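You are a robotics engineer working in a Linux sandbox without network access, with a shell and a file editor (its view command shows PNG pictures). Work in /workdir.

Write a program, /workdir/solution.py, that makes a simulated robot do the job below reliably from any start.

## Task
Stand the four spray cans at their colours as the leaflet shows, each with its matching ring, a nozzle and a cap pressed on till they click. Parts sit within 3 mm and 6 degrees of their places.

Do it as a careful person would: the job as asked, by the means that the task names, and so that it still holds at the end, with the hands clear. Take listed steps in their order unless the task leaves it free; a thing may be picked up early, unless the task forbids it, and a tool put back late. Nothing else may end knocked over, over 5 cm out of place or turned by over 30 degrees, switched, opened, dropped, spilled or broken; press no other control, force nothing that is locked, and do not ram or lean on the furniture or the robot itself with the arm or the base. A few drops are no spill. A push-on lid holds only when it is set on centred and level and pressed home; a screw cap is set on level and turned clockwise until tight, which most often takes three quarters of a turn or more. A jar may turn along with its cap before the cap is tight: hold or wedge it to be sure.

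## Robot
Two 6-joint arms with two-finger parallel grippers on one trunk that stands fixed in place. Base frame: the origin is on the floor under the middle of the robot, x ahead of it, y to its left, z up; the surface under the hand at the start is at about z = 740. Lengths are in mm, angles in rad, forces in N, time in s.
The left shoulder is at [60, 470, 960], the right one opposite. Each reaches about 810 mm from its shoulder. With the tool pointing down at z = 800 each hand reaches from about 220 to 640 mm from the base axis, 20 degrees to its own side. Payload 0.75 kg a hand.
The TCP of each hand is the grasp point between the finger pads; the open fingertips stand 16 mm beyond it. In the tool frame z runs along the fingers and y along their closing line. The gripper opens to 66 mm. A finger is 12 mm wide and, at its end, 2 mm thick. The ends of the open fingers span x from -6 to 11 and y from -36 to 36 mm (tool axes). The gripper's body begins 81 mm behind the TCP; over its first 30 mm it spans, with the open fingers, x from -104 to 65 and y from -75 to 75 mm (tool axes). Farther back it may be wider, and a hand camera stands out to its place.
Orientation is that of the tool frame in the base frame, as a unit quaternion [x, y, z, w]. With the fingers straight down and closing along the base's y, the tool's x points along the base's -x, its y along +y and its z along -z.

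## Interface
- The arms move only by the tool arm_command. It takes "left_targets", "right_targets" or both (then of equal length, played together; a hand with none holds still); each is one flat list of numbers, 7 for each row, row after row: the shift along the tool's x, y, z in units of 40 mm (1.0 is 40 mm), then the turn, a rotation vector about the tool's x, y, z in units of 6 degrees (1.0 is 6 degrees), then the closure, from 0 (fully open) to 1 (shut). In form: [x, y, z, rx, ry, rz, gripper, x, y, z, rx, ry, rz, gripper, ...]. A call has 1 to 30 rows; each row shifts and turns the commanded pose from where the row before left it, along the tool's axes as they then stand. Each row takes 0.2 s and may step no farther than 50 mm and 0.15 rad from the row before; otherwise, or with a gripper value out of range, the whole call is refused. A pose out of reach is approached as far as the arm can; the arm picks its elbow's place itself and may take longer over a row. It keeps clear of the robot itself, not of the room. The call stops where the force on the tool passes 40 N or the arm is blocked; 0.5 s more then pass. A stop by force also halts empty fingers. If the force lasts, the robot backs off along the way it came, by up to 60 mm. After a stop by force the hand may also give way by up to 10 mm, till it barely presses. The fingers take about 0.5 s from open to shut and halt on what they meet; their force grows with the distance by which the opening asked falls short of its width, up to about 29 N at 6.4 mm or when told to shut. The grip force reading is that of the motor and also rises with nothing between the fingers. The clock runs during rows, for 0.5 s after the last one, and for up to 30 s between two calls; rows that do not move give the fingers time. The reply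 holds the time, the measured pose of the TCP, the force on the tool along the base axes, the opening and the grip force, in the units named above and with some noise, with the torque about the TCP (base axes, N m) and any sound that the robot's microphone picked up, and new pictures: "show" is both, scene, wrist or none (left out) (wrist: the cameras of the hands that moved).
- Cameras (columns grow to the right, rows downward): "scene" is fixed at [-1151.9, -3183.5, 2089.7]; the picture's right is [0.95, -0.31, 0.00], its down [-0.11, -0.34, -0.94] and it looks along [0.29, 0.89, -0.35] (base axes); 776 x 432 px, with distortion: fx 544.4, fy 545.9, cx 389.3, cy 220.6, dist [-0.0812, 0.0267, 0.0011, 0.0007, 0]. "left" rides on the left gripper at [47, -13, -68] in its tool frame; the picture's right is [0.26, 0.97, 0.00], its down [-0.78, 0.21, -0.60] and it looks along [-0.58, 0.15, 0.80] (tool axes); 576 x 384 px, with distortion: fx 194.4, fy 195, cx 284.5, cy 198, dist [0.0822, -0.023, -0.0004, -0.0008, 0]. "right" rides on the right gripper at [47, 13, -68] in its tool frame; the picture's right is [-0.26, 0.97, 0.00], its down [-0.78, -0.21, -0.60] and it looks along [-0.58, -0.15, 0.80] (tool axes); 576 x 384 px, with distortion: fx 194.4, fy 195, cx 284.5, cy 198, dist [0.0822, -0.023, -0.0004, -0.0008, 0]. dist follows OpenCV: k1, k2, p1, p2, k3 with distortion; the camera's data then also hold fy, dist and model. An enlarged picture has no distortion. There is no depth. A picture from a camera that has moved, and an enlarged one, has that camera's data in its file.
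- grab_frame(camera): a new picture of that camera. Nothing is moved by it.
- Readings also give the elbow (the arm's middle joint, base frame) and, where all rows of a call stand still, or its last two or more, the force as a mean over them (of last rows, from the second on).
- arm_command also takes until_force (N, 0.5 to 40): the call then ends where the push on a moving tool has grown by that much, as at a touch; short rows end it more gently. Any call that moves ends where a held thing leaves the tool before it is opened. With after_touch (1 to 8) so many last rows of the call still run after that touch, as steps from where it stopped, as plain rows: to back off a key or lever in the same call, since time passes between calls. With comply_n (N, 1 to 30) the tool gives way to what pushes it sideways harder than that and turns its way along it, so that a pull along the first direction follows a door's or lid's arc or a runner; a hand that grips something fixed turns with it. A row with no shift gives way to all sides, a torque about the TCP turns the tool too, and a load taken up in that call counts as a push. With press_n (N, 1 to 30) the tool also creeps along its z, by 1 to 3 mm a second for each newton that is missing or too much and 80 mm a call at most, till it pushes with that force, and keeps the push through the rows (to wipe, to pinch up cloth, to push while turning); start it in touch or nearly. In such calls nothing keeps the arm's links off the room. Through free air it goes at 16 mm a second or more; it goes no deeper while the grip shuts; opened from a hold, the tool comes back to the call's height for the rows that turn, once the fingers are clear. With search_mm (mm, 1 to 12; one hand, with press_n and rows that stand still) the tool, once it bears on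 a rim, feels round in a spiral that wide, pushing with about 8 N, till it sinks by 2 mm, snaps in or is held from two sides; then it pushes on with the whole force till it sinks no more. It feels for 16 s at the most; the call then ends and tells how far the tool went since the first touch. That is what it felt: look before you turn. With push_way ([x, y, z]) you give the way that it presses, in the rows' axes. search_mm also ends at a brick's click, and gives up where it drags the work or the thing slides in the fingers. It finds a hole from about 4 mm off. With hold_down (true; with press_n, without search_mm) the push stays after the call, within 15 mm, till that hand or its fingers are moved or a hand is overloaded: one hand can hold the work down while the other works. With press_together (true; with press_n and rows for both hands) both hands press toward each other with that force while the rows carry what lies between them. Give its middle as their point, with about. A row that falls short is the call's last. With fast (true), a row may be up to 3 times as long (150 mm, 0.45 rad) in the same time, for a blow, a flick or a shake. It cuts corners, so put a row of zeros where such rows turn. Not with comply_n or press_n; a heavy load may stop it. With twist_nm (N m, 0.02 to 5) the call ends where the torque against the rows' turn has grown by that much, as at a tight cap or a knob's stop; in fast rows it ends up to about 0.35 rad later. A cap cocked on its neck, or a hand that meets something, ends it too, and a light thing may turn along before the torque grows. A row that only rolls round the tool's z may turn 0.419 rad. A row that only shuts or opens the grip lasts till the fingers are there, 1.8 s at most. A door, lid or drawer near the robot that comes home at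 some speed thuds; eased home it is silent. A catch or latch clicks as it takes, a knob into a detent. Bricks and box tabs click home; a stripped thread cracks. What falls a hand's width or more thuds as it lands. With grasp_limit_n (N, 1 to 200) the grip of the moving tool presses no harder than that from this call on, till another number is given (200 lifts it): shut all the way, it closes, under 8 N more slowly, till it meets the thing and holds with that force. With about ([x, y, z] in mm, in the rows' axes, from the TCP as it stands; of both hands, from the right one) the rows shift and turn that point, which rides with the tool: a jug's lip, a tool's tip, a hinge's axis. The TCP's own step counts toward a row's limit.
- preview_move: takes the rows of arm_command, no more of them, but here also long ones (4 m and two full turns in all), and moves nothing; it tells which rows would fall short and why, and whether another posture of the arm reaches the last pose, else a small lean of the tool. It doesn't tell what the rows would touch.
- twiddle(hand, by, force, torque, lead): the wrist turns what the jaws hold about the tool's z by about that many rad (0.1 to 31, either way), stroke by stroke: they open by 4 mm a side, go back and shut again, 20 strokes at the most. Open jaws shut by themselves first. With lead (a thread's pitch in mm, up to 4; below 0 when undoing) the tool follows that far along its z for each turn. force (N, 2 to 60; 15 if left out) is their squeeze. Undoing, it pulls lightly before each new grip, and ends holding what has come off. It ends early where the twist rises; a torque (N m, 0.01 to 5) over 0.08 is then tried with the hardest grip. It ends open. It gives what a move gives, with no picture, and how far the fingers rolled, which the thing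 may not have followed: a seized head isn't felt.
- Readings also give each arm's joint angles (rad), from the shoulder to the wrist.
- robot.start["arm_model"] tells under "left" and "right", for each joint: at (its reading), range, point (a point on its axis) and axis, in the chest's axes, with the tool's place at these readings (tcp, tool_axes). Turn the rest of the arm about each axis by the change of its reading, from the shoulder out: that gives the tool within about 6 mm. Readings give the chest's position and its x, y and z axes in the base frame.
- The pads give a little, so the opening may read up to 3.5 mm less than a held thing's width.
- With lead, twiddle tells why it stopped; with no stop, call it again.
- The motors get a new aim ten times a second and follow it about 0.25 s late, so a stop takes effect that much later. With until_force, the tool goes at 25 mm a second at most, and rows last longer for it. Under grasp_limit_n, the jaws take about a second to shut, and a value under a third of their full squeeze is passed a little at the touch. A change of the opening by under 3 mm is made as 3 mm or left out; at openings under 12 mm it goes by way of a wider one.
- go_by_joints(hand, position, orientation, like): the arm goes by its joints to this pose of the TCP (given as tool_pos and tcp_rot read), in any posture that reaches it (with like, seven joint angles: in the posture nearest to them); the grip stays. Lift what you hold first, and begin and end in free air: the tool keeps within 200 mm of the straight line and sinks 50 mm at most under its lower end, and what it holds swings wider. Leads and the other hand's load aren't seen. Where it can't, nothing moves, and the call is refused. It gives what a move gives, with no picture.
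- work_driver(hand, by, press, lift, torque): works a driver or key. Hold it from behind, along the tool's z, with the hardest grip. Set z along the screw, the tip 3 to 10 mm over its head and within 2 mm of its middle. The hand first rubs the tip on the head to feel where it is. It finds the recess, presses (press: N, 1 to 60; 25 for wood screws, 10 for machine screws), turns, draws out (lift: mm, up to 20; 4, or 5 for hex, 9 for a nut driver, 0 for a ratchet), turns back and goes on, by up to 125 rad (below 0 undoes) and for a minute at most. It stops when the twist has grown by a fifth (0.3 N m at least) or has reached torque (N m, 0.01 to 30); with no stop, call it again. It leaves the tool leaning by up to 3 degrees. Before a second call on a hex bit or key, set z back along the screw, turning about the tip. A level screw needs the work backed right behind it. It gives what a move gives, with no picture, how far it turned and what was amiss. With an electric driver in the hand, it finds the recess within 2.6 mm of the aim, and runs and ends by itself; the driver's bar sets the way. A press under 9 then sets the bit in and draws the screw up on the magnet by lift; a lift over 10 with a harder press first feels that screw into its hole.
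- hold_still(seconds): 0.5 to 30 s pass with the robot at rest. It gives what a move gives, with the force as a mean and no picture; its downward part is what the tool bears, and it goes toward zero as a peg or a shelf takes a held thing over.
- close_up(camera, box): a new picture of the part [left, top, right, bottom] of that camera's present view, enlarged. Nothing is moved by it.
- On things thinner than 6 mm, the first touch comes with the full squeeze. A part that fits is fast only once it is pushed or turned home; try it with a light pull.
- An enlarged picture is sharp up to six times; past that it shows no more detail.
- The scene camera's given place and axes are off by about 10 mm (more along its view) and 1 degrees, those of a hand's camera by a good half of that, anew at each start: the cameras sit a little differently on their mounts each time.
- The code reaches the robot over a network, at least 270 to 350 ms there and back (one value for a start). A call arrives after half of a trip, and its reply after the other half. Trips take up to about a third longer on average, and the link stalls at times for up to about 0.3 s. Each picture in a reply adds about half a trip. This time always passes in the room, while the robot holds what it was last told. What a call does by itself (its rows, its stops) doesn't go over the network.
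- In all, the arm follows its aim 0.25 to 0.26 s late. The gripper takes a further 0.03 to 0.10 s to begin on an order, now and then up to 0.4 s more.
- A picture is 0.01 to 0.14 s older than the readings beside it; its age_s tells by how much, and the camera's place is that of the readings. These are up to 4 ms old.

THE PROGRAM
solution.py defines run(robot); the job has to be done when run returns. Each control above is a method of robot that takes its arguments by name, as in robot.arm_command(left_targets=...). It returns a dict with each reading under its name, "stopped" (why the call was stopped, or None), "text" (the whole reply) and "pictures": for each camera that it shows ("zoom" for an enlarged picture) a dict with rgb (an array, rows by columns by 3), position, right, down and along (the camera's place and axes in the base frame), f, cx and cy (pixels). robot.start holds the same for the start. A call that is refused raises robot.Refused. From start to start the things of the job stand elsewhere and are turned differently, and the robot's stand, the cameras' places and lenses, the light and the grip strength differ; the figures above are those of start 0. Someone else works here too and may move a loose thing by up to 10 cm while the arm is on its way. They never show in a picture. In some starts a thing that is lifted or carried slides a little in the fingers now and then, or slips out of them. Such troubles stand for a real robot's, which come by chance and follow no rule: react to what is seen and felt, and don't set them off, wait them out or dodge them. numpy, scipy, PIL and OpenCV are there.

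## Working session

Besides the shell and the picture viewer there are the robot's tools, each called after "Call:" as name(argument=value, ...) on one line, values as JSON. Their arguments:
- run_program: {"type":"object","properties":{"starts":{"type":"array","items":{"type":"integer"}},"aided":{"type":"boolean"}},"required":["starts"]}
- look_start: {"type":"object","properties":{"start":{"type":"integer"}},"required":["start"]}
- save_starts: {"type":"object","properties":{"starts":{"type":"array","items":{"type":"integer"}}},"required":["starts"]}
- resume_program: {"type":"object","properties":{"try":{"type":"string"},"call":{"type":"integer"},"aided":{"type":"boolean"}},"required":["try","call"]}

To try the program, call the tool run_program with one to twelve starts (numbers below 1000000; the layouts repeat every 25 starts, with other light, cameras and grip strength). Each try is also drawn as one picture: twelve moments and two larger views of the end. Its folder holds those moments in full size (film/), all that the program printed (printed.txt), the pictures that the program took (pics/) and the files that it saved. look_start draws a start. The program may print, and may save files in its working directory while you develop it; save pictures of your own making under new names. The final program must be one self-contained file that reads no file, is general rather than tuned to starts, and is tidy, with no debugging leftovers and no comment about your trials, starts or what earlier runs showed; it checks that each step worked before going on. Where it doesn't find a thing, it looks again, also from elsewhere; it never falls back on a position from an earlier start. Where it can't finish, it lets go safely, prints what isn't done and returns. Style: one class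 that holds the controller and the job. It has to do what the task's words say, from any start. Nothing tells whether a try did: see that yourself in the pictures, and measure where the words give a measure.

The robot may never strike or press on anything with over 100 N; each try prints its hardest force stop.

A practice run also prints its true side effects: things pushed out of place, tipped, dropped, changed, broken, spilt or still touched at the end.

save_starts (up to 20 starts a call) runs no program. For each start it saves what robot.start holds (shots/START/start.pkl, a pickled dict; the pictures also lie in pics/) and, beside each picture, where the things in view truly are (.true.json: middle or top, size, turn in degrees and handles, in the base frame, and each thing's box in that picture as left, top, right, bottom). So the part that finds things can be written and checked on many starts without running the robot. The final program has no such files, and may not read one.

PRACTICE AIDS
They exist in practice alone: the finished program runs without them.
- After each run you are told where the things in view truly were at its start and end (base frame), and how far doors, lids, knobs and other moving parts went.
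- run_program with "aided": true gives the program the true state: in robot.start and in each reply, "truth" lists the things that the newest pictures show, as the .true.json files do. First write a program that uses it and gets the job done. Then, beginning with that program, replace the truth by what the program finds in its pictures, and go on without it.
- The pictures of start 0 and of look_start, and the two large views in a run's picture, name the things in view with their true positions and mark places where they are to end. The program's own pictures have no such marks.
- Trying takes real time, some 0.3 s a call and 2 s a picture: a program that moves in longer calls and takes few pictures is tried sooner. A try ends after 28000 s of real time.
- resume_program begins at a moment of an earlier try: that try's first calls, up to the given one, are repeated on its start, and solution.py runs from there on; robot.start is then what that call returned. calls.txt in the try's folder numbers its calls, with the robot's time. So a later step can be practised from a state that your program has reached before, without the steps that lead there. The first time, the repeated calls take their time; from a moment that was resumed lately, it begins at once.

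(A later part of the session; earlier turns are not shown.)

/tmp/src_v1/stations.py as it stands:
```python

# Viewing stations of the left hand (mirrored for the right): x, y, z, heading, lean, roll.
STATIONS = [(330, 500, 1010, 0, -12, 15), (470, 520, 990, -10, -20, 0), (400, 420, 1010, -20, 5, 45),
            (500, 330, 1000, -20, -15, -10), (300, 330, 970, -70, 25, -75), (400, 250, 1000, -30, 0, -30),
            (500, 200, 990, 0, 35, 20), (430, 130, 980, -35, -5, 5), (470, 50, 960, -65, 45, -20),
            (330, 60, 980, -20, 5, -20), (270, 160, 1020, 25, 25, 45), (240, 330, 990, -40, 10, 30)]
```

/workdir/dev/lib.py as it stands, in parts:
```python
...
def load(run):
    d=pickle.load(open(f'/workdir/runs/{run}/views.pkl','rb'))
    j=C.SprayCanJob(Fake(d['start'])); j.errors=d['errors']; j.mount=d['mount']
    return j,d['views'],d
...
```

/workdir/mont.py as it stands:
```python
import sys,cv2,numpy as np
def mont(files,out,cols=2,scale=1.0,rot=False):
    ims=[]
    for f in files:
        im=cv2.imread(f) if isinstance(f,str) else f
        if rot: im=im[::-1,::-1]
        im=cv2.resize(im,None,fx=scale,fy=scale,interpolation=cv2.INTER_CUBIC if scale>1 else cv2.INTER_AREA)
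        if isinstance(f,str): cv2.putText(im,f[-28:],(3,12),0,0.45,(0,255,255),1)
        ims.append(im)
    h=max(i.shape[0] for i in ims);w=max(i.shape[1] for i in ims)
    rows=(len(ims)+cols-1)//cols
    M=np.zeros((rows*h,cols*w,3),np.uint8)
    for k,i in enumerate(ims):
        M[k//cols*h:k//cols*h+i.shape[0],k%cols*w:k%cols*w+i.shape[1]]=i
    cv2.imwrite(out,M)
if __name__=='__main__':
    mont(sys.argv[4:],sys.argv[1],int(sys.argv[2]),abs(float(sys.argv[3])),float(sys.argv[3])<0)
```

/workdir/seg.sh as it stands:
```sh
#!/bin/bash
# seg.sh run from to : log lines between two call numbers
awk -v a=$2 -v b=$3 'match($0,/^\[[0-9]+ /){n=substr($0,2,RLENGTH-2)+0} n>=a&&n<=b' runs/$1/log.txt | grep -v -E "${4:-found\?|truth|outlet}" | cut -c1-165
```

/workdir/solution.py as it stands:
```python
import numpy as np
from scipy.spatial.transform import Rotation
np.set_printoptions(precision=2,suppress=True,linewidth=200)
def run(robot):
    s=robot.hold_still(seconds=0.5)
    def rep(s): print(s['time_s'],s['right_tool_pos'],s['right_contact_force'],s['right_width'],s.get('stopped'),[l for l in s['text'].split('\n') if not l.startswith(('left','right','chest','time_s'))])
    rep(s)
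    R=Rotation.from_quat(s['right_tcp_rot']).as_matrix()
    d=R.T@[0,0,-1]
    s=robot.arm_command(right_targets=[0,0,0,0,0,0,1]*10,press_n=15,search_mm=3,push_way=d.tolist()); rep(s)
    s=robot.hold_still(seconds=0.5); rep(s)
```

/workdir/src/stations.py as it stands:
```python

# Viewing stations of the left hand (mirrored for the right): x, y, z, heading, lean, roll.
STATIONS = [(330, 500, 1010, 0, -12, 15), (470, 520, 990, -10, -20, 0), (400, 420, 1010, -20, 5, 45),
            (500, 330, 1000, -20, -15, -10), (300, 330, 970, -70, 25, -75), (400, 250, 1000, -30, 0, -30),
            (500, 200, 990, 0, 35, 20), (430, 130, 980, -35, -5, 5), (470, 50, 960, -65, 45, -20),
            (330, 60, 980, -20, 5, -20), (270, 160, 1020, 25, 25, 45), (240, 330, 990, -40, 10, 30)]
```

```bash
cd /workdir; ./seg.sh 014_start10 58 90 | head -30;  ./seg.sh 014_start3 58 88 | head -30; grep -E "locate socket" runs/014_start{3,10}/log.txt | cut -c1-120
```

```text
[59 t110] locate can 0.69 [-1.45  0.67 -0.7 ] [0. 1. 0.] v25
[62 t118] at part [0.47 0.67 1.66] 
[64 t123] gripped 50.8 
[64 t123] pick held 
[65 t125] REFUSED swing [-0.84  0.81  0.9   1.09  0.49 -1.2 ] 
[66 t132] REFUSED swing [-0.84  0.99  1.02 -1.46 -0.44  1.28] 
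[70 t145] held can 0.58 0.53 [-0.17  0.75  0.79] [-0.01  0.01  1.  ] v26
hover 71 t147.6 l [-0.19 -0.8  27.39] [-0.04  0.11 -0.3 ] F [0.4, 0.2, -1.5] w 50.8 33.6
  lower 72 t149.4 l [ 0.05  0.13 19.78] [0.03 0.05 0.04] F [-2.1, 1.5, -2.2] w 50.8 33.4
  lower 73 t151.3 l [ 1.12 -1.15 18.86] [-0.32 -0.33 -0.01] F [-0.7, -0.4, -2.0] w 50.8 33.3
  lower 74 t153.1 l [ 0.35 -1.11 12.43] [-0.09 -0.05 -0.44] F [3.2, -4.6, -3.0] w 50.8 33.1
  lower 75 t155.1 l [ 0.4  -0.69  8.34] [-0.25 -0.16 -0.23] F [1.7, -1.4, -2.7] w 50.8 33.3
  lower 76 t157.0 l [0.63 0.14 3.9 ] [-0.07 -0.22 -0.1 ] F [1.7, -2.4, -2.5] w 50.8 32.8
  lower 77 t158.8 l [ 0.56 -0.38  0.74] [-0.21 -0.14 -0.03] F [-1.1, 1.9, -0.6] w 50.8 33.0
  lower 78 t160.7 l [ 0.28 -0.47  0.65] [-0.16 -0.22 -0.15] F [-0.2, 2.3, -1.5] w 50.8 33.6
  lower 79 t162.6 l [ 0.1  -0.76  0.58] [-0.25 -0.31 -0.04] F [3.5, -5.2, -2.4] w 50.8 32.7
[82 t169] delivered True 
[83 t169] locate can 0.59 [-2.85 -0.68  0.31] [0. 0. 1.] v27
[83 t169] seated [-2.85 -0.68  0.31] 
[83 t169] PLAN can red 3.31 left 44 280 140 [531.62 191.71 749.01] [606.36  63.99 759.21] True 
[87 t178] locate socket 0.99 [5.63 7.32 0.27] [0. 0. 1.] v28
[59 t112] locate can 0.71 [-0.59 -0.01  0.41] [-0.06  1.    0.  ] v25
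[62 t120] at part [ 0.45 -0.09  2.12] 
[64 t124] gripped 50.8 
[64 t124] pick held 
[65 t126] REFUSED swing [-0.62  0.86  1.07 -1.53  0.39  1.68] 
[67 t139] REFUSED swing [-0.62  0.96  1.08  1.36 -0.4  -1.19] 
[71 t154] held can 0.6 0.55 [0.54 0.88 0.28] [-0.01  0.01  1.  ] v26
hover 72 t156.1 l [ 0.69  0.83 27.6 ] [ 0.17 -0.03  0.09] F [-2.1, 1.7, -2.5] w 50.8 32.6
  lower 73 t158.0 l [ 1.15 -0.37 22.51] [-0.07 -0.34 -0.05] F [-0.5, -0.2, -1.9] w 50.8 32.0
  lower 74 t159.8 l [ 1.36 -0.01 18.2 ] [-0.   -0.06  0.07] F [-2.7, 3.1, -0.4] w 50.8 31.6
  lower 75 t161.6 l [ 0.39  0.25 11.43] [ 0.02 -0.15  0.15] F [-2.5, 0.8, -0.3] w 50.8 31.7
  lower 76 t163.5 l [ 1.24 -0.97  5.93] [-0.47 -0.13  0.17] F [2.7, -1.9, -2.4] w 50.8 32.2
  lower 77 t165.3 l [ 0.53 -0.09  0.06] [0.18 0.18 0.17] F [-3.2, 2.4, 1.1] w 50.8 32.4
  lower 78 t167.2 l [ 1.27 -0.01  0.02] [-0.02 -0.02  0.28] F [-4.3, 3.9, 0.5] w 50.8 32.5
  lower 79 t169.2 l [ 1.25 -0.28 -0.06] [-0.24  0.1   0.25] F [-1.1, 0.1, 2.5] w 50.8 32.1
[82 t176] delivered True 
[83 t176] locate can 0.71 [ 0.21  0.52 -0.41] [0. 0. 1.] v27
[83 t176] seated [ 0.21  0.52 -0.41] 
[83 t176] PLAN can red 3.08 left 44 40 140 [451.2  202.28 747.37] [601.27  70.05 757.39] True 
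[87 t185] locate socket 1.04 [-9.39 -8.45  0.02] [0. 0. 1.] v28
runs/014_start3/log.txt:[54 t102] locate socket 1.03 [-1.03 -0.14  0.36] [0. 0. 1.] v24
runs/014_start3/log.txt:[87 t185] locate socket 1.04 [-9.39 -8.45  0.02] [0. 0. 1.] v28
runs/014_start3/log.txt:[142 t282] locate socket 1.16 [-8.33 -7.62 -0.46] [0. 0. 1.] v34
runs/014_start3/log.txt:[191 t367] locate socket 1.09 [-8.32 -7.43 -0.23] [0. 0. 1.] v40
runs/014_start10/log.txt:[54 t100] locate socket 0.9 [ 0.32  1.3  -0.32] [0. 0. 1.] v24
runs/014_start10/log.txt:[87 t178] locate socket 0.99 [5.63 7.32 0.27] [0. 0. 1.] v28
runs/014_start10/log.txt:[142 t274] locate socket 0.83 [ 3.65  7.43 -0.06] [0. 0. 1.] v34
runs/014_start10/log.txt:[316 t588] locate socket 0.81 [ 2.77  7.24 -0.13] [0. 0. 1.] v74
```

```bash
cd /workdir && cat > dev/t18.py <<'E'
from lib import *
import re
for run in sorted(glob.glob('/workdir/runs/014_*')):
    run=os.path.basename(run); j,V,d=load(run)
    for l in open(f'/workdir/runs/{run}/log.txt'):
        if 'REFUSED' in l:
            c=int(l.split()[0][1:]); q=np.array(re.findall(r'\[([-\d\. ]+)\]',l)[0].split(),float)
            a=[v for v in V if v.call<=c][-1]; b=[v for v in V if v.call>c][0]
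            print(run[4:],c,'from',a.read[0][3:] if a.hand==b.hand else '-','to',q[3:],'got',b.read[0][3:])
    if run.endswith(('t10','t3')):
        for n in (26,27,28): print('   ',n,V[n].call,V[n].read[0],V[n].tcp,[t['centre'] for t in V[n].truth if 'stand' in t['name']])
E
cd dev; python3 t18.py; sed -n 82,88p ../runs/014_start3/calls.txt
```

```text
start1 330 from [-1.45 -0.36  1.05] to [ 0.91  0.6  -1.37] got [ 0.53  0.6  -0.66]
start10 65 from [-0.31  1.35 -1.32] to [ 1.09  0.49 -1.2 ] got [-1.4  -0.41  1.32]
start10 66 from [-0.31  1.35 -1.32] to [-1.46 -0.44  1.28] got [-1.4  -0.41  1.32]
start10 595 from [-1.39 -0.37  1.02] to [ 0.87  0.54 -1.26] got [ 0.16  0.59 -0.1 ]
start10 821 from [-1.47 -0.48  1.07] to [ 1.04  0.61 -1.45] got [ 0.55  0.56 -0.6 ]
    26 70 [-0.85  1.    1.02 -1.4  -0.41  1.32] [602.73 -14.83 877.66] [[591.0, -48.0, 764.0]]
    27 83 [-0.85  0.93  1.   -1.6  -0.41  1.54] [602.7  -16.32 918.1 ] [[591.0, -48.0, 764.0]]
    28 87 [-0.62  0.87  1.11 -0.16  0.41  0.33] [609.03  61.22 851.19] [[595.0, -41.0, 764.0]]
start11 64 from [-0.2  -0.4   0.17] to [ 1.    0.58 -1.19] got [ 1.46  0.52 -1.67]
start11 173 from [-0.71  1.09 -0.68] to [ 1.46 -0.49 -0.99] got [ 1.22 -0.49 -0.65]
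start11 300 from [ 1.44 -0.44 -0.65] to [-0.84  0.67  1.49] got [ 0.02  0.59 -0.02]
start11 455 from [-1.36 -0.41  0.85] to [ 1.    0.49 -1.42] got [ 0.16  0.58 -0.22]
start11 512 from [ 1.29 -0.48 -0.6 ] to [-1.04  0.62  1.62] got [-0.6   0.57  0.87]
start13 252 from [ 1.23 -0.41 -0.78] to [-0.99  0.49  1.4 ] got [-0.26  0.53  0.31]
start13 782 from [-1.54 -0.46  0.93] to [ 0.91  0.6  -1.37] got [ 0.05  0.57 -0.11]
start14 261 from [-0.73  1.21 -1.27] to [ 0.44  0.49 -0.57] got [ 0.64  0.37 -0.73]
start14 443 from [-1.44 -0.41  0.85] to [ 0.87  0.53 -1.26] got [ 0.04  0.55 -0.19]
start14 712 from [-1.54 -0.43  1.18] to [ 0.94  0.54 -1.27] got [ 0.06  0.51 -0.02]
start14 740 from [-1.63 -0.42  1.04] to [ 0.85  0.57 -1.25] got [ 0.04  0.6  -0.19]
start3 65 from [-0.38  1.29 -1.45] to [-1.53  0.39  1.68] got [ 1.32 -0.35 -1.2 ]
start3 67 from [-0.38  1.29 -1.45] to [ 1.36 -0.4  -1.19] got [ 1.32 -0.35 -1.2 ]
start3 352 from [ 1.46 -0.43 -0.96] to [-1.01  0.51  1.35] got [-0.35  0.5   0.5 ]
start3 407 from [-1.3  -0.3   0.85] to [ 0.9   0.65 -1.36] got [ 0.23  0.61 -0.36]
start3 496 from [ 1.57 -0.46 -0.93] to [-0.92  0.63  1.41] got [0.03 0.7  0.01]
start3 558 from [ 1.5  -0.42 -1.26] to [-1.48  0.45  1.66] got [ 1.47 -0.41 -1.24]
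start3 561 from [ 1.5  -0.42 -1.26] to [ 1.47 -0.44 -1.28] got [ 1.47 -0.41 -1.24]
start3 815 from [-1.38 -0.38  0.94] to [ 0.87  0.53 -1.26] got [ 0.2   0.55 -0.22]
start3 846 from - to [-0.28  1.27 -0.25] got [-0.28  1.31 -0.28]
    26 71 [-0.61  0.96  1.07  1.32 -0.35 -1.2 ] [601.3   -9.3  879.17] [[587.0, -47.0, 764.0]]
    27 83 [-0.61  0.91  1.05  1.56 -0.34 -1.46] [602.02 -10.3  913.81] [[587.0, -47.0, 764.0]]
    28 87 [-0.61  0.84  1.16 -0.15  0.39  0.14] [605.04  68.21 849.6 ] [[578.0, -56.0, 764.0]]
start5 65 from [ 1.46 -0.51 -1.12] to [-1.05  0.56  1.35] got [ 1.06  0.46 -1.35]
start5 229 from [ 1.45 -0.44 -0.98] to [-0.87  0.57  1.28] got [ 0.06  0.56 -0.13]
start6 396 from [-1.44 -0.49  0.66] to [ 0.79  0.71 -1.41] got [ 0.02  0.6  -0.02]
start6 425 from [-0.91 -0.44  0.45] to [ 0.96  0.47 -1.34] got [-0.1   0.61  0.14]
82 175.5 s arm_command
83 175.8 s close_up
84 180.7 s go_by_joints
85 183.3 s go_by_joints
86 184.6 s go_by_joints
87 184.9 s close_up
88 186.2 s arm_command
```

```bash
cd /workdir && cat mk.sh && wc -l src/*.py dev/*.py && cat src/a_*.py src/stations.py src/b_*.py
```

```text
#!/bin/bash
cd /workdir; cat src/a_*.py src/stations.py src/b_*.py src/[c-y]_*.py dev/harness.py "$@" > solution.py; python3 -m py_compile solution.py
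    28 src/a_head.py
    46 src/a_shapes.py
    28 src/b_geo.py
   123 src/b_pics.py
   286 src/c_arm.py
    67 src/d_fit.py
   130 src/e_find.py
   139 src/f_plan.py
   214 src/g_handle.py
    95 src/h_job.py
     6 src/stations.py
    49 dev/base.py
    45 dev/cal.py
    28 dev/e1.py
    40 dev/e2.py
    13 dev/e3.py
     4 dev/e4.py
    29 dev/ex1.py
    42 dev/ex2.py
    24 dev/ex3.py
    19 dev/fing.py
    38 dev/fitf.py
    53 dev/fitm.py
    45 dev/harness.py
    25 dev/kin.py
    21 dev/lib.py
    28 dev/off.py
    32 dev/prof.py
    75 dev/sfm.py
    12 dev/slide.py
    15 dev/stat.py
    12 dev/t1.py
    17 dev/t10.py
    24 dev/t11.py
    45 dev/t12.py
    11 dev/t13.py
    17 dev/t14.py
    37 dev/t15.py
     4 dev/t16.py
    20 dev/t17.py
    11 dev/t18.py
    15 dev/t2.py
    22 dev/t3.py
    11 dev/t4.py
     8 dev/t5.py
    23 dev/t6.py
     7 dev/t7.py
    17 dev/t8.py
     6 dev/t9.py
     8 dev/vis.py
  2114 total
"""Stand four spray cans in their stand and press a ring, a nozzle and a cap on each."""
from types import SimpleNamespace

import cv2
import numpy as np
from scipy.spatial import ConvexHull
from scipy.spatial.transform import Rotation

HANDS = ("left", "right")
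SIDE = {"left": 1, "right": -1}
UP = np.array([0.0, 0.0, 1.0])

# Arm (mm, rad). Joints: waist, shoulder, elbow, forearm roll, wrist pitch, wrist roll.
UPPER_ARM = np.array([59.55, 0.0, 300.0])
FOREARM, WRIST_TO_TCP = 300.0, 199.7
FRICTION = np.radians([0.2, 1.05, 0.5, 0.2, 0.33, 0.3])
CREEP_TIME = np.array([1.0, 30.0, 5.0, 1.5, 1.5, 1.0])
SAG = np.array([0.0, 0.32, 0.18, 1.5, 0.7, 0.0]) * 1e-2
CALIBRATION_SPREAD = np.r_[np.radians([1, 0.6, 0.8, 2, 2, 2]), 6, 6, 8, np.radians([0.6] * 3)]

# Outline of one finger in the tool frame, y counted from its inner face.
FINGER = np.array([[0, 0, 16.5], [11, 0, 16.5], [0, 2.5, 16.5], [11, 2.5, 16.5], [25, -1, -48],
                   [25, 26, -45], [-27, -1, -52], [-27, 24, -52], [24, 27, -64], [-27, -1, -75]], float)
FINGER_FACES = ConvexHull(FINGER).equations
JOINT_LOW, JOINT_HIGH = np.array([-2.0, -1.6, 0.1, -2.0, -1.6, -2.8]), np.array([2.0, 1.12, 2.9, 2.0, 2.05, 2.8])
LEANS = (5, 15, 25, 32, 38, 44, 50, 56, 62, 70)
HEADINGS = tuple(range(0, 360, 10))
PARKING = np.array([290.0, 480.0, 1040.0])

# Turned shapes, from their underside up: solid bands (inner radius, outer radius, bottom, top)
# and the circles (radius, height) that show as edges.
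BANDS = {
    "can": [(0, 25.8, 0, 106.3), (0, 20, 106.3, 111), (0, 16.2, 116.2, 124.2), (0, 15, 111, 125), (0, 2, 125, 131)],
    "ring": [(19, 25.9, 0, 8), (16.6, 23.4, 8, 9.6), (16.6, 20.9, 9.6, 11.2)],
    "nozzle": [(0, 7.5, 0, 13.8), (0, 6.5, 13.8, 14.9)],
    "cap": [(0, 18.6, 0, 28.4), (0, 17.1, 28.4, 30)],
    "socket": [(26.6, 31, 0, 20.6), (28.4, 30.5, 20.6, 22.4)],
}
CIRCLES = {
    "can": [(25.8, 0), (25.8, 24.6), (25.8, 67.6), (25.8, 101.8), (25.8, 106.3), (21.8, 106.3), (16, 116.2),
            (16.2, 124.2), (14.9, 125.1), (2, 130.6)],
    "ring": [(25.9, 0), (25.9, 8), (20.9, 11.2), (16.6, 11.2), (16.6, 5.5)],
    "nozzle": [(7.5, 0), (7.5, 13.8), (6.5, 14.9)],
    "cap": [(18.6, 0), (18.6, 28.4), (17.1, 30)],
    "socket": [(26.6, 20.6), (31, 22)],
}
RADIUS = {kind: bands[0][1] for kind, bands in BANDS.items()}
HEIGHT = {kind: bands[-1][3] for kind, bands in BANDS.items()}
COLOURS = ("red", "yellow", "green", "blue")
WOOD = np.array([205.0, 180.0, 135.0])
TABLE_TOP, BOARD_THICKNESS, PLATE_THICKNESS = 740.0, 8.0, 10.0
SOCKET_PITCH, TAG_TO_SOCKET, CAN_BAND_HEIGHT = 80.0, 44.0, 46.0

# The map of the table seen from above: its cell size and the x and y of its cells.
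CELL = 2.0
MAP = np.dstack(np.meshgrid(np.arange(190, 790, CELL), np.arange(-660, 700, CELL), indexing="ij"))

# How each kind of part is handled, in the leaflet's order (mm, N):
#   pad, height  the point of the pads (tool frame) that goes on the part's axis, and how far above its underside
#   rise, slack  how far over this grasp the hand looks at the part, and how much it may miss the grasp's height
#   seat         how high the part's underside ends above that of the socket or can that takes it
#   overlap, aim how far above the seat the two first meet, and how well they have to be in line there
#   click        how far above the seat the part rests before it is pressed, and forces, the pushes then tried
HANDLING = {
    "can": SimpleNamespace(pad=(4, 0, 0), height=80, rise=78, slack=3.0, seat=0.0, overlap=22.5, aim=1.2),
    "ring": SimpleNamespace(pad=(7, 0, 12.5), height=7.7, rise=26, slack=1.0, seat=105.8, overlap=19.5, aim=1.2,
                            click=2.5, forces=(12, 20, 27, 32, 37, 42)),
    "nozzle": SimpleNamespace(pad=(7, 0, 12.5), height=9, rise=26, slack=1.3, seat=125.5, overlap=5.5, aim=0.7,
                              click=4.0, forces=(8, 12, 16, 20, 25, 30)),
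    "cap": SimpleNamespace(pad=(5, 0, 7), height=20, rise=36, slack=2.5, seat=117.0, overlap=23.5, aim=1.2,
                           click=3.0, forces=(12, 18, 24, 30, 36, 42)),
}
CAN_MASS = 0.2
OUTLET = np.array([7.9, 0.0, 10.3])

# Viewing stations of the left hand (mirrored for the right): x, y, z, heading, lean, roll.
STATIONS = [(330, 500, 1010, 0, -12, 15), (470, 520, 990, -10, -20, 0), (400, 420, 1010, -20, 5, 45),
            (500, 330, 1000, -20, -15, -10), (300, 330, 970, -70, 25, -75), (400, 250, 1000, -30, 0, -30),
            (500, 200, 990, 0, 35, 20), (430, 130, 980, -35, -5, 5), (470, 50, 960, -65, 45, -20),
            (330, 60, 980, -20, 5, -20), (270, 160, 1020, 25, 25, 45), (240, 330, 990, -40, 10, 30)]


def rot_y(angle):
    c, s = np.cos(angle), np.sin(angle)
    return np.array([[c, 0, s], [0, 1, 0], [-s, 0, c]])


def rot_z(angle):
    c, s = np.cos(angle), np.sin(angle)
    return np.array([[c, -s, 0], [s, c, 0], [0, 0, 1]])


def turn(vector):
    return Rotation.from_rotvec(vector).as_matrix()


def turn_between(a, b):
    """Rotation vector, in the base frame, that takes orientation a to b."""
    return Rotation.from_matrix(b @ a.T).as_rotvec()


def unit(v):
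    return v / np.maximum(np.linalg.norm(v, axis=-1, keepdims=True), 1e-9)


def tool_axes(heading, lean, roll=0.0):
    """Tool orientation with the fingers leaning from straight down toward a heading (degrees)."""
    return rot_z(np.radians(heading)) @ rot_y(np.radians(180 - lean)) @ rot_z(np.radians(roll))
def edge_field(rgb):
    """Edges as vectors at twice their angle, about 1 long whatever the contrast."""
    soft = cv2.GaussianBlur(np.sqrt(rgb.astype(np.float32)), (0, 0), 0.8)
    gx, gy = cv2.Sobel(soft, -1, 1, 0), cv2.Sobel(soft, -1, 0, 1)
    add = np.ones((1, 3), np.float32)
    along, across = cv2.transform(gx * gx - gy * gy, add), cv2.transform(2 * gx * gy, add)
    strength = np.sqrt(cv2.magnitude(along, across)) + 1e-3
    level = 2 * strength * (cv2.GaussianBlur(strength, (0, 0), 3) + max(np.median(strength[::4, ::4]), 0.3))
    return np.dstack([along / level, across / level])


def sample(image, pixels):
    flat = np.asarray(pixels, np.float32).reshape(-1, pixels.shape[-2], 2)
    return cv2.remap(image, flat, None, cv2.INTER_LINEAR).reshape(pixels.shape[:-1] + image.shape[2:])


def hidden_by(thing, points, eye):
    """Which points the thing hides from the eye."""
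    start = (points - thing.base) @ thing.axes
    way = (eye - thing.base) @ thing.axes - start
    nearest = -(start[:, :2] * way[:, :2]).sum(1) / ((way[:, :2] ** 2).sum(1) + 1e-9)
    hidden = np.zeros(len(points), bool)
    for inner, outer, bottom, top in BANDS[thing.kind]:
        ends = (np.array([[bottom + 0.2], [top - 0.2]]) - start[:, 2]) / (way[:, 2] + 1e-9)
        first, last = np.clip(np.sort(ends, axis=0), 0, 1)
        radii = [np.linalg.norm(start[:, :2] + t[:, None] * way[:, :2], axis=1)
                 for t in (np.clip(nearest, first, last), first, last)]
        hidden |= (last > first) & (radii[0] < outer - 0.3) & (np.maximum(radii[1], radii[2]) > inner + 0.3)
    return hidden


def outline(thing, eye, step=2.0):
    """Points on the edges that the thing shows to the eye, and the directions of these edges."""
    points, tangents = [], []
    for radius, height in CIRCLES[thing.kind]:
        angle = np.linspace(0, 2 * np.pi, int(np.clip(2 * np.pi * radius / step, 10, 64)), endpoint=False)
        points.append(np.c_[radius * np.cos(angle), radius * np.sin(angle), np.full(len(angle), height)])
        tangents.append(np.c_[-np.sin(angle), np.cos(angle), 0 * angle])
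    x, y, _ = (eye - thing.base) @ thing.axes
    for _, radius, bottom, top in BANDS[thing.kind]:
        if 5 < top - bottom and radius < np.hypot(x, y) and any(abs(radius - r) < 0.01 for r, _ in CIRCLES[thing.kind]):
            height = np.linspace(bottom, top, int(np.clip((top - bottom) / step * 1.5, 4, 30)) + 2)[1:-1]
            for side in (1, -1):
                angle = np.arctan2(y, x) + side * np.arccos(radius / np.hypot(x, y))
                points.append(radius * np.array([np.cos(angle), np.sin(angle), 0]) + np.outer(height, UP))
                tangents.append(np.tile(UP, (len(height), 1)))
    points, tangents = thing.base + np.vstack(points) @ thing.axes.T, np.vstack(tangents) @ thing.axes.T
    shown = ~hidden_by(thing, points, eye)
    return points[shown], tangents[shown]


def make_thing(kind, base, axes=np.eye(3), colour=None):
    return SimpleNamespace(kind=kind, base=np.array(base, float), axes=axes, colour=colour, done=False)


def middle(thing):
    return thing.base + thing.axes[:, 2] * HEIGHT[thing.kind] / 2


def freedoms(shifts=(), turns=()):
    """The ways a thing may lie off its expected pose, as rows of a shift (mm) and a turn (rad)."""
    return np.array([np.r_[s, 0, 0, 0] for s in shifts] + [np.r_[0, 0, 0, t] for t in turns], float)


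def ramp(value, low, high):
    return np.clip((value - low) / (high - low), 0, 1)


def tints(rgb, wood):
    """How much each pixel has of each colour that matters, from 0 to 1, judged against the board's wood."""
    r, g, b = np.moveaxis(rgb * (WOOD / wood), -1, 0)
    top = np.maximum(np.maximum(r, g), b)
    scale = np.maximum(top, 70)
    return {"red": ramp((r - np.maximum(g, b)) / scale, 0.25, 0.42),
            "yellow": ramp((np.minimum(r, g) - b) / scale, 0.36, 0.48),
            "green": ramp((g - np.maximum(r, b)) / scale, 0.1, 0.25),
            "blue": ramp((b - np.maximum(r, g)) / scale, 0.14, 0.26),
            "white": ramp(b, 155, 195), "dark": ramp(top, 95, 70),
            "wood": ramp((r - b) / scale, 0.12, 0.2)}


def spots(mask, patch, surround, count):
    """The places on the map where the mask best fills one range of radii and leaves another empty."""
    radius = np.hypot(*np.mgrid[-30:31, -30:31]) * CELL
    inside, outside = ((low <= radius) & (radius <= high) for low, high in (patch, surround))
    match = cv2.filter2D(mask.astype(np.float32), -1, inside / inside.sum() - outside / outside.sum())
    found = []
    while len(found) < count and match.max() > 0.2:
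        found.append(MAP[np.unravel_index(match.argmax(), match.shape)])
        match[np.linalg.norm(MAP - found[-1], axis=2) < 1.5 * patch[1] + 5] = 0
    return found


def blobs(mask):
    """The map points of each connected patch of the mask, largest first."""
    _, labels, stats, _ = cv2.connectedComponentsWithStats((mask > 0.5).astype(np.uint8))
    order = np.argsort(-stats[1:, cv2.CC_STAT_AREA])[:12] + 1
    return [MAP[labels == label] for label in order]


def make_slab(centre, heading, size):
    return SimpleNamespace(centre=np.array(centre, float), axes=rot_z(heading), half=np.array(size) / 2)


def slab_distance(slab, points):
    beyond = np.abs((points - slab.centre) @ slab.axes) - slab.half
    return np.linalg.norm(np.maximum(beyond, 0), axis=-1) + np.minimum(beyond.max(-1), 0)


def thing_distance(thing, points):
    local = (points - thing.base) @ thing.axes
    radius, height = np.hypot(local[..., 0], local[..., 1]), local[..., 2]
    return np.min([np.hypot(np.maximum(radius - outer, 0), np.maximum(np.abs(height - top / 2) - top / 2, 0))
                   for _, outer, _, top in BANDS[thing.kind][::2]], axis=0)


def hull_points(kind):
    """Points round a part, in its own frame."""
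    angle = np.linspace(0, 2 * np.pi, 12, endpoint=False)
    return np.vstack([np.c_[outer * np.cos(angle), outer * np.sin(angle), np.full(12, z)]
                      for _, outer, bottom, top in BANDS[kind] for z in (bottom, top)])
```

```bash
cd /workdir && cat src/c_arm.py src/d_fit.py
```

```text
class SprayCanJob:
    """Two-arm controller and the assembly job."""

    def __init__(self, robot):
        self.robot = robot
        self.state = dict(robot.start)
        chest = np.array(self.state["chest position"]).round()
        self.shoulder = {h: chest + self.state["arm_model"][h]["point"][1] for h in HANDS}
        self.errors = {h: np.zeros(12) for h in HANDS}
        self.mount = {}
        self.aim = {h: self.read_pose(h) for h in HANDS}
        self.closure = {h: 0.0 for h in HANDS}
        self.load = {h: 0.0 for h in HANDS}
        self.held = {h: None for h in HANDS}
        self.hand_shapes = {(h, kind): self.hand_points(h, self.opening(kind)) for h in HANDS for kind in HANDLING}
        self.clicks, self.parked, self.failed_grasps = 0, set(), []
        self.things, self.sockets, self.slabs = [], {}, {}
        self.wood = self.table = self.to_tags = self.last_moved = None

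    def note(self, *words, **more):
        pass

    # ------------------------------------------------------------------ kinematics

    def links(self, hand, q):
        """Elbow, wrist, TCP and tool axes at the joint angles q."""
        axes = rot_z(q[0]) @ rot_y(q[1])
        elbow = self.shoulder[hand] + axes @ UPPER_ARM
        axes = axes @ rot_y(q[2])
        wrist = elbow + axes[:, 2] * FOREARM
        axes = axes @ rot_z(q[3]) @ rot_y(q[4]) @ rot_z(q[5])
        return elbow, wrist, wrist + axes[:, 2] * WRIST_TO_TCP, axes

    def forward(self, hand, q):
        return self.links(hand, q)[2:]

    def inverse(self, hand, position, axes, near=None):
        """Elbow-up joint angles for a pose, with the forearm rolled least or most like near."""
        w = position - axes[:, 2] * WRIST_TO_TCP - self.shoulder[hand]
        upper, crank = np.linalg.norm(UPPER_ARM), np.arctan2(UPPER_ARM[0], UPPER_ARM[2])
        bend = np.arccos(np.clip((w @ w - upper ** 2 - FOREARM ** 2) / (2 * upper * FOREARM), -1, 1))
        waist = np.arctan2(w[1], w[0])
        pitch = np.arctan2(np.hypot(w[0], w[1]), w[2])
        pitch -= np.arctan2(FOREARM * np.sin(bend), upper + FOREARM * np.cos(bend))
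        m = (rot_z(waist) @ rot_y(pitch + bend)).T @ axes
        roll = 0.0 if near is None else near[3]
        s = 1.0 if m[0, 2] * np.cos(roll) + m[1, 2] * np.sin(roll) >= 0 else -1.0
        return np.array([waist, pitch - crank, bend + crank, np.arctan2(s * m[1, 2], s * m[0, 2]),
                         s * np.arccos(np.clip(m[2, 2], -1, 1)), np.arctan2(s * m[2, 1], -s * m[2, 0])])

    def reach(self, hand, position, axes):
        return np.linalg.norm(position - axes[:, 2] * WRIST_TO_TCP - self.shoulder[hand])

    def sag(self, hand, q):
        """How far each joint gives under the weight of the arm and its load."""
        elbow, wrist, tcp, axes = self.links(hand, q)
        shoulder, fore = self.shoulder[hand], unit(wrist - elbow)
        across = rot_z(q[0])[:, 1]
        masses = [(0.79, shoulder + 0.65 * (elbow - shoulder)), (0.73, elbow + 0.63 * (wrist - elbow)),
                  (0.7, wrist + axes @ [-12, 0, 85]), (self.load[hand], tcp)]
        hinges = [(shoulder, across, 0), (elbow, across, 1), (wrist, fore, 2),
                  (wrist, unit(np.cross(fore, axes[:, 2])), 2)]
        torque = [sum(m * 0.00981 * np.cross(UP, c - p) @ axis for m, c in masses[first:])
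                  for p, axis, first in hinges]
        return SAG * np.r_[0, torque, 0]

    def read_pose(self, hand):
        return (np.array(self.state[hand + "_tool_pos"], float),
                Rotation.from_quat(self.state[hand + "_tcp_rot"]).as_matrix())

    def read_joints(self, hand):
        s = -SIDE[hand]
        return np.delete(self.state[hand + "_joint angles"], 2) * [s, 1, 1, s, 1, s]

    def corrected(self, hand, q, position, axes, offsets):
        """The true pose of the tool where the motors read the joint angles q and the given pose."""
        (read_at, read_axes), (true_at, true_axes) = self.forward(hand, q), self.forward(hand, q + offsets)
        return position + true_at - read_at, true_axes @ read_axes.T @ axes

    def pose(self, hand):
        return self.corrected(hand, self.read_joints(hand), *self.read_pose(hand), self.errors[hand][:6])

    def joints(self, hand):
        return self.inverse(hand, *self.pose(hand), near=self.read_joints(hand))

    def width(self, hand):
        return self.state[hand + "_width"]

    # ------------------------------------------------------------------ motion

    def call(self, name, **arguments):
        reply = getattr(self.robot, name)(**arguments)
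        self.state.update(reply)
        self.clicks += any(word in line for line in reply["text"].splitlines() if line.startswith("heard")
                           for word in ("snap", "click"))
        return reply

    def motor_pose(self, hand, q):
        """The pose to command so that the arm comes to rest at the true joint angles q."""
        return self.forward(hand, q - self.errors[hand][:6] - self.sag(hand, q))

    def send(self, hand, poses):
        """Command a series of motor poses, one row or more for each; False if it was stopped."""
        rows = []
        for position, axes in poses:
            here, facing = self.aim[hand]
            shift, spin = position - here, facing.T @ turn_between(facing, axes)
            count = int(max(np.linalg.norm(shift) / 48, np.linalg.norm(spin) / 0.145)) + 1
            for i in range(count):
                step = (facing @ turn(spin * i / count)).T @ shift / count
                rows.append(np.r_[step / 40, spin / count / np.radians(6), self.closure[hand]])
            self.aim[hand] = position, axes
        for first in range(0, len(rows), 30):
            targets = {hand + "_targets": np.ravel(rows[first:first + 30]).tolist()}
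            if self.call("arm_command", **targets)["stopped"]:
                self.aim[hand] = self.read_pose(hand)
                return False
        return True

    def swing(self, hand, q):
        """Go to the true joint angles q with all joints turning evenly; False if it was stopped."""
        position, axes = self.motor_pose(hand, q)
        s = -SIDE[hand]
        try:
            reply = self.call("go_by_joints", hand=hand, position=position.tolist(),
                              orientation=Rotation.from_matrix(axes).as_quat().tolist(),
                              like=np.insert(q * [s, 1, 1, s, 1, s], 2, 0.0).tolist())
        except self.robot.Refused:
            self.note("REFUSED swing", q)
            start = self.joints(hand)
            return self.follow(hand, np.linspace(start, q, int(np.abs(q - start).max() / 0.06) + 2)[1:])
        self.aim[hand] = self.read_pose(hand) if reply["stopped"] else (position, axes)
        return not reply["stopped"]

    def follow(self, hand, path):
        """Run through true joint angles, a row for each, leading each joint by its friction."""
        aims, last = [], self.joints(hand)
        for q in path:
            speed = (q - last) / (0.2 * (1 + 3 * (len(path) == 1)))
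            aims.append(q + np.clip(speed * (CREEP_TIME - 0.2), -FRICTION, FRICTION))
            last = q
        aims += [aims[-1]] * 3 + [last]
        return self.send(hand, [self.motor_pose(hand, q) for q in aims])

    def line(self, hand, position, axes, pace=10.0):
        """Go to a pose along a straight line."""
        here, facing = self.pose(hand)
        spin = turn_between(facing, axes)
        count = int(max(np.linalg.norm(position - here), 200 * np.linalg.norm(spin)) / pace) + 1
        path = [self.joints(hand)]
        for t in np.arange(1, count + 1) / count:
            path.append(self.inverse(hand, here + t * (position - here), turn(t * spin) @ facing, path[-1]))
        return self.follow(hand, path[1:])

    def settle(self, hand, position, axes, across=1.0, up=1.5, tries=8):
        """Go to a pose and correct till the readings are that near to it."""
        trim = np.zeros(3)
        for _ in range(tries):
            if not self.line(hand, position + trim, axes):
                return False
            miss = position - self.pose(hand)[0]
            if np.hypot(*miss[:2]) < across and abs(miss[2]) < up:
                break
            trim = np.clip(trim + 0.3 * miss, -4, 4)
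        return True

    def grip(self, hand, closure, rows=4):
        self.closure[hand] = closure
        return self.send(hand, [self.aim[hand]] * rows)

    # ------------------------------------------------------------------ pictures

    def make_view(self, hand, picture):
        """An undistorted picture together with the joint readings at which it was taken."""
        axes = Rotation.from_matrix(np.c_[picture["right"], picture["down"], picture["along"]]).as_matrix()
        if hand not in self.mount:
            position, tool = self.read_pose(hand)
            self.mount[hand] = tool.T @ (picture["position"] - position), tool.T @ axes
        tool = axes @ self.mount[hand][1].T
        read = self.read_joints(hand), picture["position"] - tool @ self.mount[hand][0], tool
        rgb, f, centre = np.asarray(picture["rgb"]), picture["f"], (picture["cx"], picture["cy"])
        seen = np.ones(rgb.shape[:2], np.uint8)
        if "dist" in picture:
            lens = np.array([[f, 0, centre[0]], [0, picture["fy"], centre[1]], [0, 0, 1]])
            ideal = np.array([[f, 0, centre[0]], [0, f, centre[1]], [0, 0, 1]])
            maps = cv2.initUndistortRectifyMap(lens, np.array(picture["dist"], float), None, ideal,
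                                               rgb.shape[1::-1], cv2.CV_32FC1)
            rgb, seen = cv2.remap(rgb, *maps, cv2.INTER_CUBIC), cv2.remap(seen, *maps, cv2.INTER_NEAREST)
        view = SimpleNamespace(hand=hand, read=read, rgb=rgb, f=f, centre=np.array(centre),
                               inside=cv2.erode(seen, np.ones((7, 7), np.uint8), borderValue=0), width=self.width(hand))
        self.place_view(view)
        return view

    def camera_pose(self, view, errors):
        position, tool = self.corrected(view.hand, *view.read, errors[:6])
        offset, axes = self.mount[view.hand]
        return position + tool @ (offset + errors[6:9]), tool @ turn(errors[9:]) @ axes

    def place_view(self, view):
        """Work out the view's true pose and which of its pixels the fingers leave free."""
        errors = self.errors[view.hand]
        view.origin, view.axes = self.camera_pose(view, errors)
        view.tcp, view.tool = self.corrected(view.hand, *view.read, errors[:6])
        view.free = view.inside.copy()
        for side in (1, -1):
            finger = (FINGER + [0, view.width / 2, 0]) * [1, side, 1]
            outline = self.project(view, view.tcp + finger @ view.tool.T)
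            cv2.fillConvexPoly(view.free, cv2.convexHull(outline.astype(np.int32)), 0)
        view.free = cv2.erode(view.free, np.ones((5, 5), np.uint8))

    @staticmethod
    def project(view, points):
        local = (points - view.origin) @ view.axes
        return view.centre + view.f * local[..., :2] / np.maximum(local[..., 2:], 2.0)

    def look(self, hand):
        return self.make_view(hand, self.call("grab_frame", camera=hand)["pictures"][hand])

    def look_closely(self, hand, points):
        """An enlarged picture that just holds the given points."""
        lens = self.robot.start["pictures"][hand]
        size = np.array(lens["rgb"].shape[1::-1])
        here = SimpleNamespace(hand=hand, read=(self.read_joints(hand), *self.read_pose(hand)))
        origin, axes = self.camera_pose(here, self.errors[hand])
        local = (np.asarray(points) - origin) @ axes
        ray = local[:, :2] / np.maximum(local[:, 2:], 2.0)
        spread = np.minimum((ray ** 2).sum(1, keepdims=True), 2.5)
        pixels = ray * (1 + lens["dist"][0] * spread + lens["dist"][1] * spread ** 2) * lens["f"]
        pixels = np.clip(pixels + [lens["cx"], lens["cy"]], 0, size)
        half = size / 2 * np.clip((np.ptp(pixels, axis=0) / size).max(), 0.2, 1.0)
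        middle = np.clip((pixels.min(0) + pixels.max(0)) / 2, half, size - half)
        box = np.r_[middle - half, middle + half].round().astype(int).tolist()
        return self.make_view(hand, self.call("close_up", camera=hand, box=box)["pictures"]["zoom"])

    # ------------------------------------------------------------------ calibration

    @staticmethod
    def match_views(views):
        """Pairs of rays that show the same feature, with the numbers of their two views."""
        sift = cv2.SIFT_create(1500, contrastThreshold=0.02, enable_precise_upscale=True)
        found = []
        for view in views:
            keys, looks = sift.detectAndCompute(cv2.cvtColor(view.rgb, cv2.COLOR_RGB2GRAY), view.free)
            rays = (np.array([key.pt for key in keys]) - view.centre) / view.f
            found.append((np.c_[rays, np.ones(len(rays))], np.sqrt(looks / looks.sum(1, keepdims=True))))
        pairs = []
        for i, (rays_i, looks_i) in enumerate(found):
            for j, (rays_j, looks_j) in enumerate(found[:i]):
                alike = looks_i @ looks_j.T
                rows, best = np.arange(len(alike)), alike.argmax(1)
                top = alike[rows, best]
                good = (alike.max(0)[best] <= top) & (np.linalg.norm(rays_i - rays_j[best], axis=1) > 0.02)
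                alike[rows, best] = 0
                good &= 1 - top < 0.5 * (1 - alike.max(1))
                pairs.append(np.c_[np.tile([i, j], (good.sum(), 1)), rays_i[good], rays_j[best[good]]])
        pairs = np.vstack(pairs)
        return pairs[:, 0].astype(int), pairs[:, 1].astype(int), pairs[:, 2:5], pairs[:, 5:]

    def calibrate(self, views):
        """Fit joint offsets and camera mounts so that matching rays meet; the share that do is returned."""
        first, second, rays_a, rays_b = self.match_views(views)

        def misses(x):
            errors = dict(zip(HANDS, x.reshape(2, 12) * CALIBRATION_SPREAD))
            origin, axes = map(np.array, zip(*[self.camera_pose(v, errors[v.hand]) for v in views]))
            a = np.einsum("nij,nj->ni", axes[first], rays_a)
            b = np.einsum("nij,nj->ni", axes[second], rays_b)
            base = origin[first] - origin[second]
            plane_a, plane_b = np.cross(base, a), np.cross(base, b)
            slope = np.c_[np.einsum("nji,nj->ni", axes[second], plane_a)[:, :2],
                          np.einsum("nji,nj->ni", axes[first], plane_b)[:, :2]]
            return views[0].f * (plane_a * b).sum(1) / np.linalg.norm(slope, axis=1)

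        x = np.zeros(24)
        for scale in (24, 16, 8, 4, 2, 1, 0.5, 0.5, 0.5, 0.4, 0.4, 0.4):
            miss = misses(x)
            slopes = np.array([(misses(x + 1e-3 * step) - miss) * 1e3 for step in np.eye(24)])
            weight = 1 / (1 + (miss / scale) ** 2) ** 2 / max(scale, 0.8) ** 2
            x -= np.linalg.solve(slopes * weight @ slopes.T + np.eye(24), slopes @ (weight * miss) + x)
        self.errors = dict(zip(HANDS, x.reshape(2, 12) * CALIBRATION_SPREAD))
        for view in views:
            self.place_view(view)
        return np.mean(np.abs(misses(x)) < 0.7)


    # ------------------------------------------------------------------ fitting shapes to pictures

    @staticmethod
    def behind_fingers(view, points):
        hidden = np.zeros(len(points), bool)
        for side in (1, -1):
            local = ((np.vstack([view.origin, points]) - view.tcp) @ view.tool) * [1, side, 1] - [0, view.width / 2, 0]
            outside = local @ FINGER_FACES[:, :3].T + FINGER_FACES[:, 3] - 0.3
            slope = outside[1:] - outside[0]
            crossing = -outside[0] / np.where(slope == 0, 1e-9, slope)
            hidden |= np.where(slope < 0, crossing, 0).max(1) < np.where(slope < 0, 1, crossing).min(1)
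        return hidden

    def visible_edges(self, things, view, others):
        """Edge points of the things that the view can show, with their doubled angles in the picture."""
        points, tangents = map(np.vstack, zip(*[outline(thing, view.origin) for thing in things]))
        pixels = self.project(view, points)
        shown = (sample(view.inside, pixels) > 0) & ((points - view.origin) @ view.axes[:, 2] > 20)
        shown &= ~self.behind_fingers(view, points)
        for other in others:
            if shown.any():
                shown[shown] = ~hidden_by(other, points[shown], view.origin)
        dx, dy = unit(self.project(view, points + 0.1 * tangents) - pixels)[shown].T
        return points[shown], np.c_[dy * dy - dx * dx, -2 * dx * dy].astype(np.float32)

    def fit(self, things, views, ways, others=(), tries=2500, pivot=None):
        """Move the things as one body, within the given ways, till their edges match the views best.

        Returns how well they then match: near 0 by chance, 0.3 and more where the things are there."""
        random = np.random.default_rng(0)
        pivot = np.mean([middle(thing) for thing in things], axis=0) if pivot is None else pivot
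        poses = [(thing.base - pivot, thing.axes) for thing in things]
        for view in views:
            if not hasattr(view, "edges"):
                view.edges = edge_field(view.rgb) * view.inside[..., None]
        guesses = random.uniform(-1, 1, (tries, len(ways)))
        guesses[0] = 0
        shift, spin, match = np.zeros(3), np.eye(3), np.zeros(1)
        for blur in (1.0, 0.6, 0.3, 0.15, 0.0):
            layers = []
            for view in views:
                points, angles = self.visible_edges(things, view, others)
                if len(points) >= 8:
                    size = blur * view.f / np.linalg.norm(pivot - view.origin)
                    field = cv2.GaussianBlur(view.edges, (0, 0), size) if size > 0.4 else view.edges
                    layers.append((view, (points - pivot - shift) @ spin, angles, field))
            if not layers:
                return 0.0
            for _ in range(3):
                moves = guesses @ ways
                spins, match = turn(moves[:, 3:]), 0
                for view, points, angles, field in layers:
                    local = points.astype(np.float32) @ (spins.transpose(0, 2, 1) @ view.axes).astype(np.float32)
                    local += ((pivot + moves[:, :3] - view.origin) @ view.axes)[:, None]
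                    pixels = local[..., :2] * (view.f / np.maximum(local[..., 2:], 2)) + view.centre.astype(np.float32)
                    match = match + sample(field, pixels).reshape(len(moves), -1) @ angles.ravel()
                match = match / sum(len(layer[1]) for layer in layers)
                order = np.argsort(-match + 0.03 * match.max() * (guesses ** 2).sum(1))
                shift, spin, match = moves[order[0], :3], spins[order[0]], match[order]
                best = guesses[order[:24]]
                a, b, c = best[random.integers(0, len(best), (3, 160))]
                jitter = random.normal(size=a.shape) * random.uniform(size=(len(a), 1)) * (0.02 + 0.15 * blur)
                guesses = np.vstack([best, np.clip(a + (b - c) * random.uniform(size=(len(a), 1)) + jitter, -1.3, 1.3)])
            for thing, (offset, axes) in zip(things, poses):
                thing.base, thing.axes = pivot + shift + spin @ offset, spin @ axes
        return float(match[0])
```

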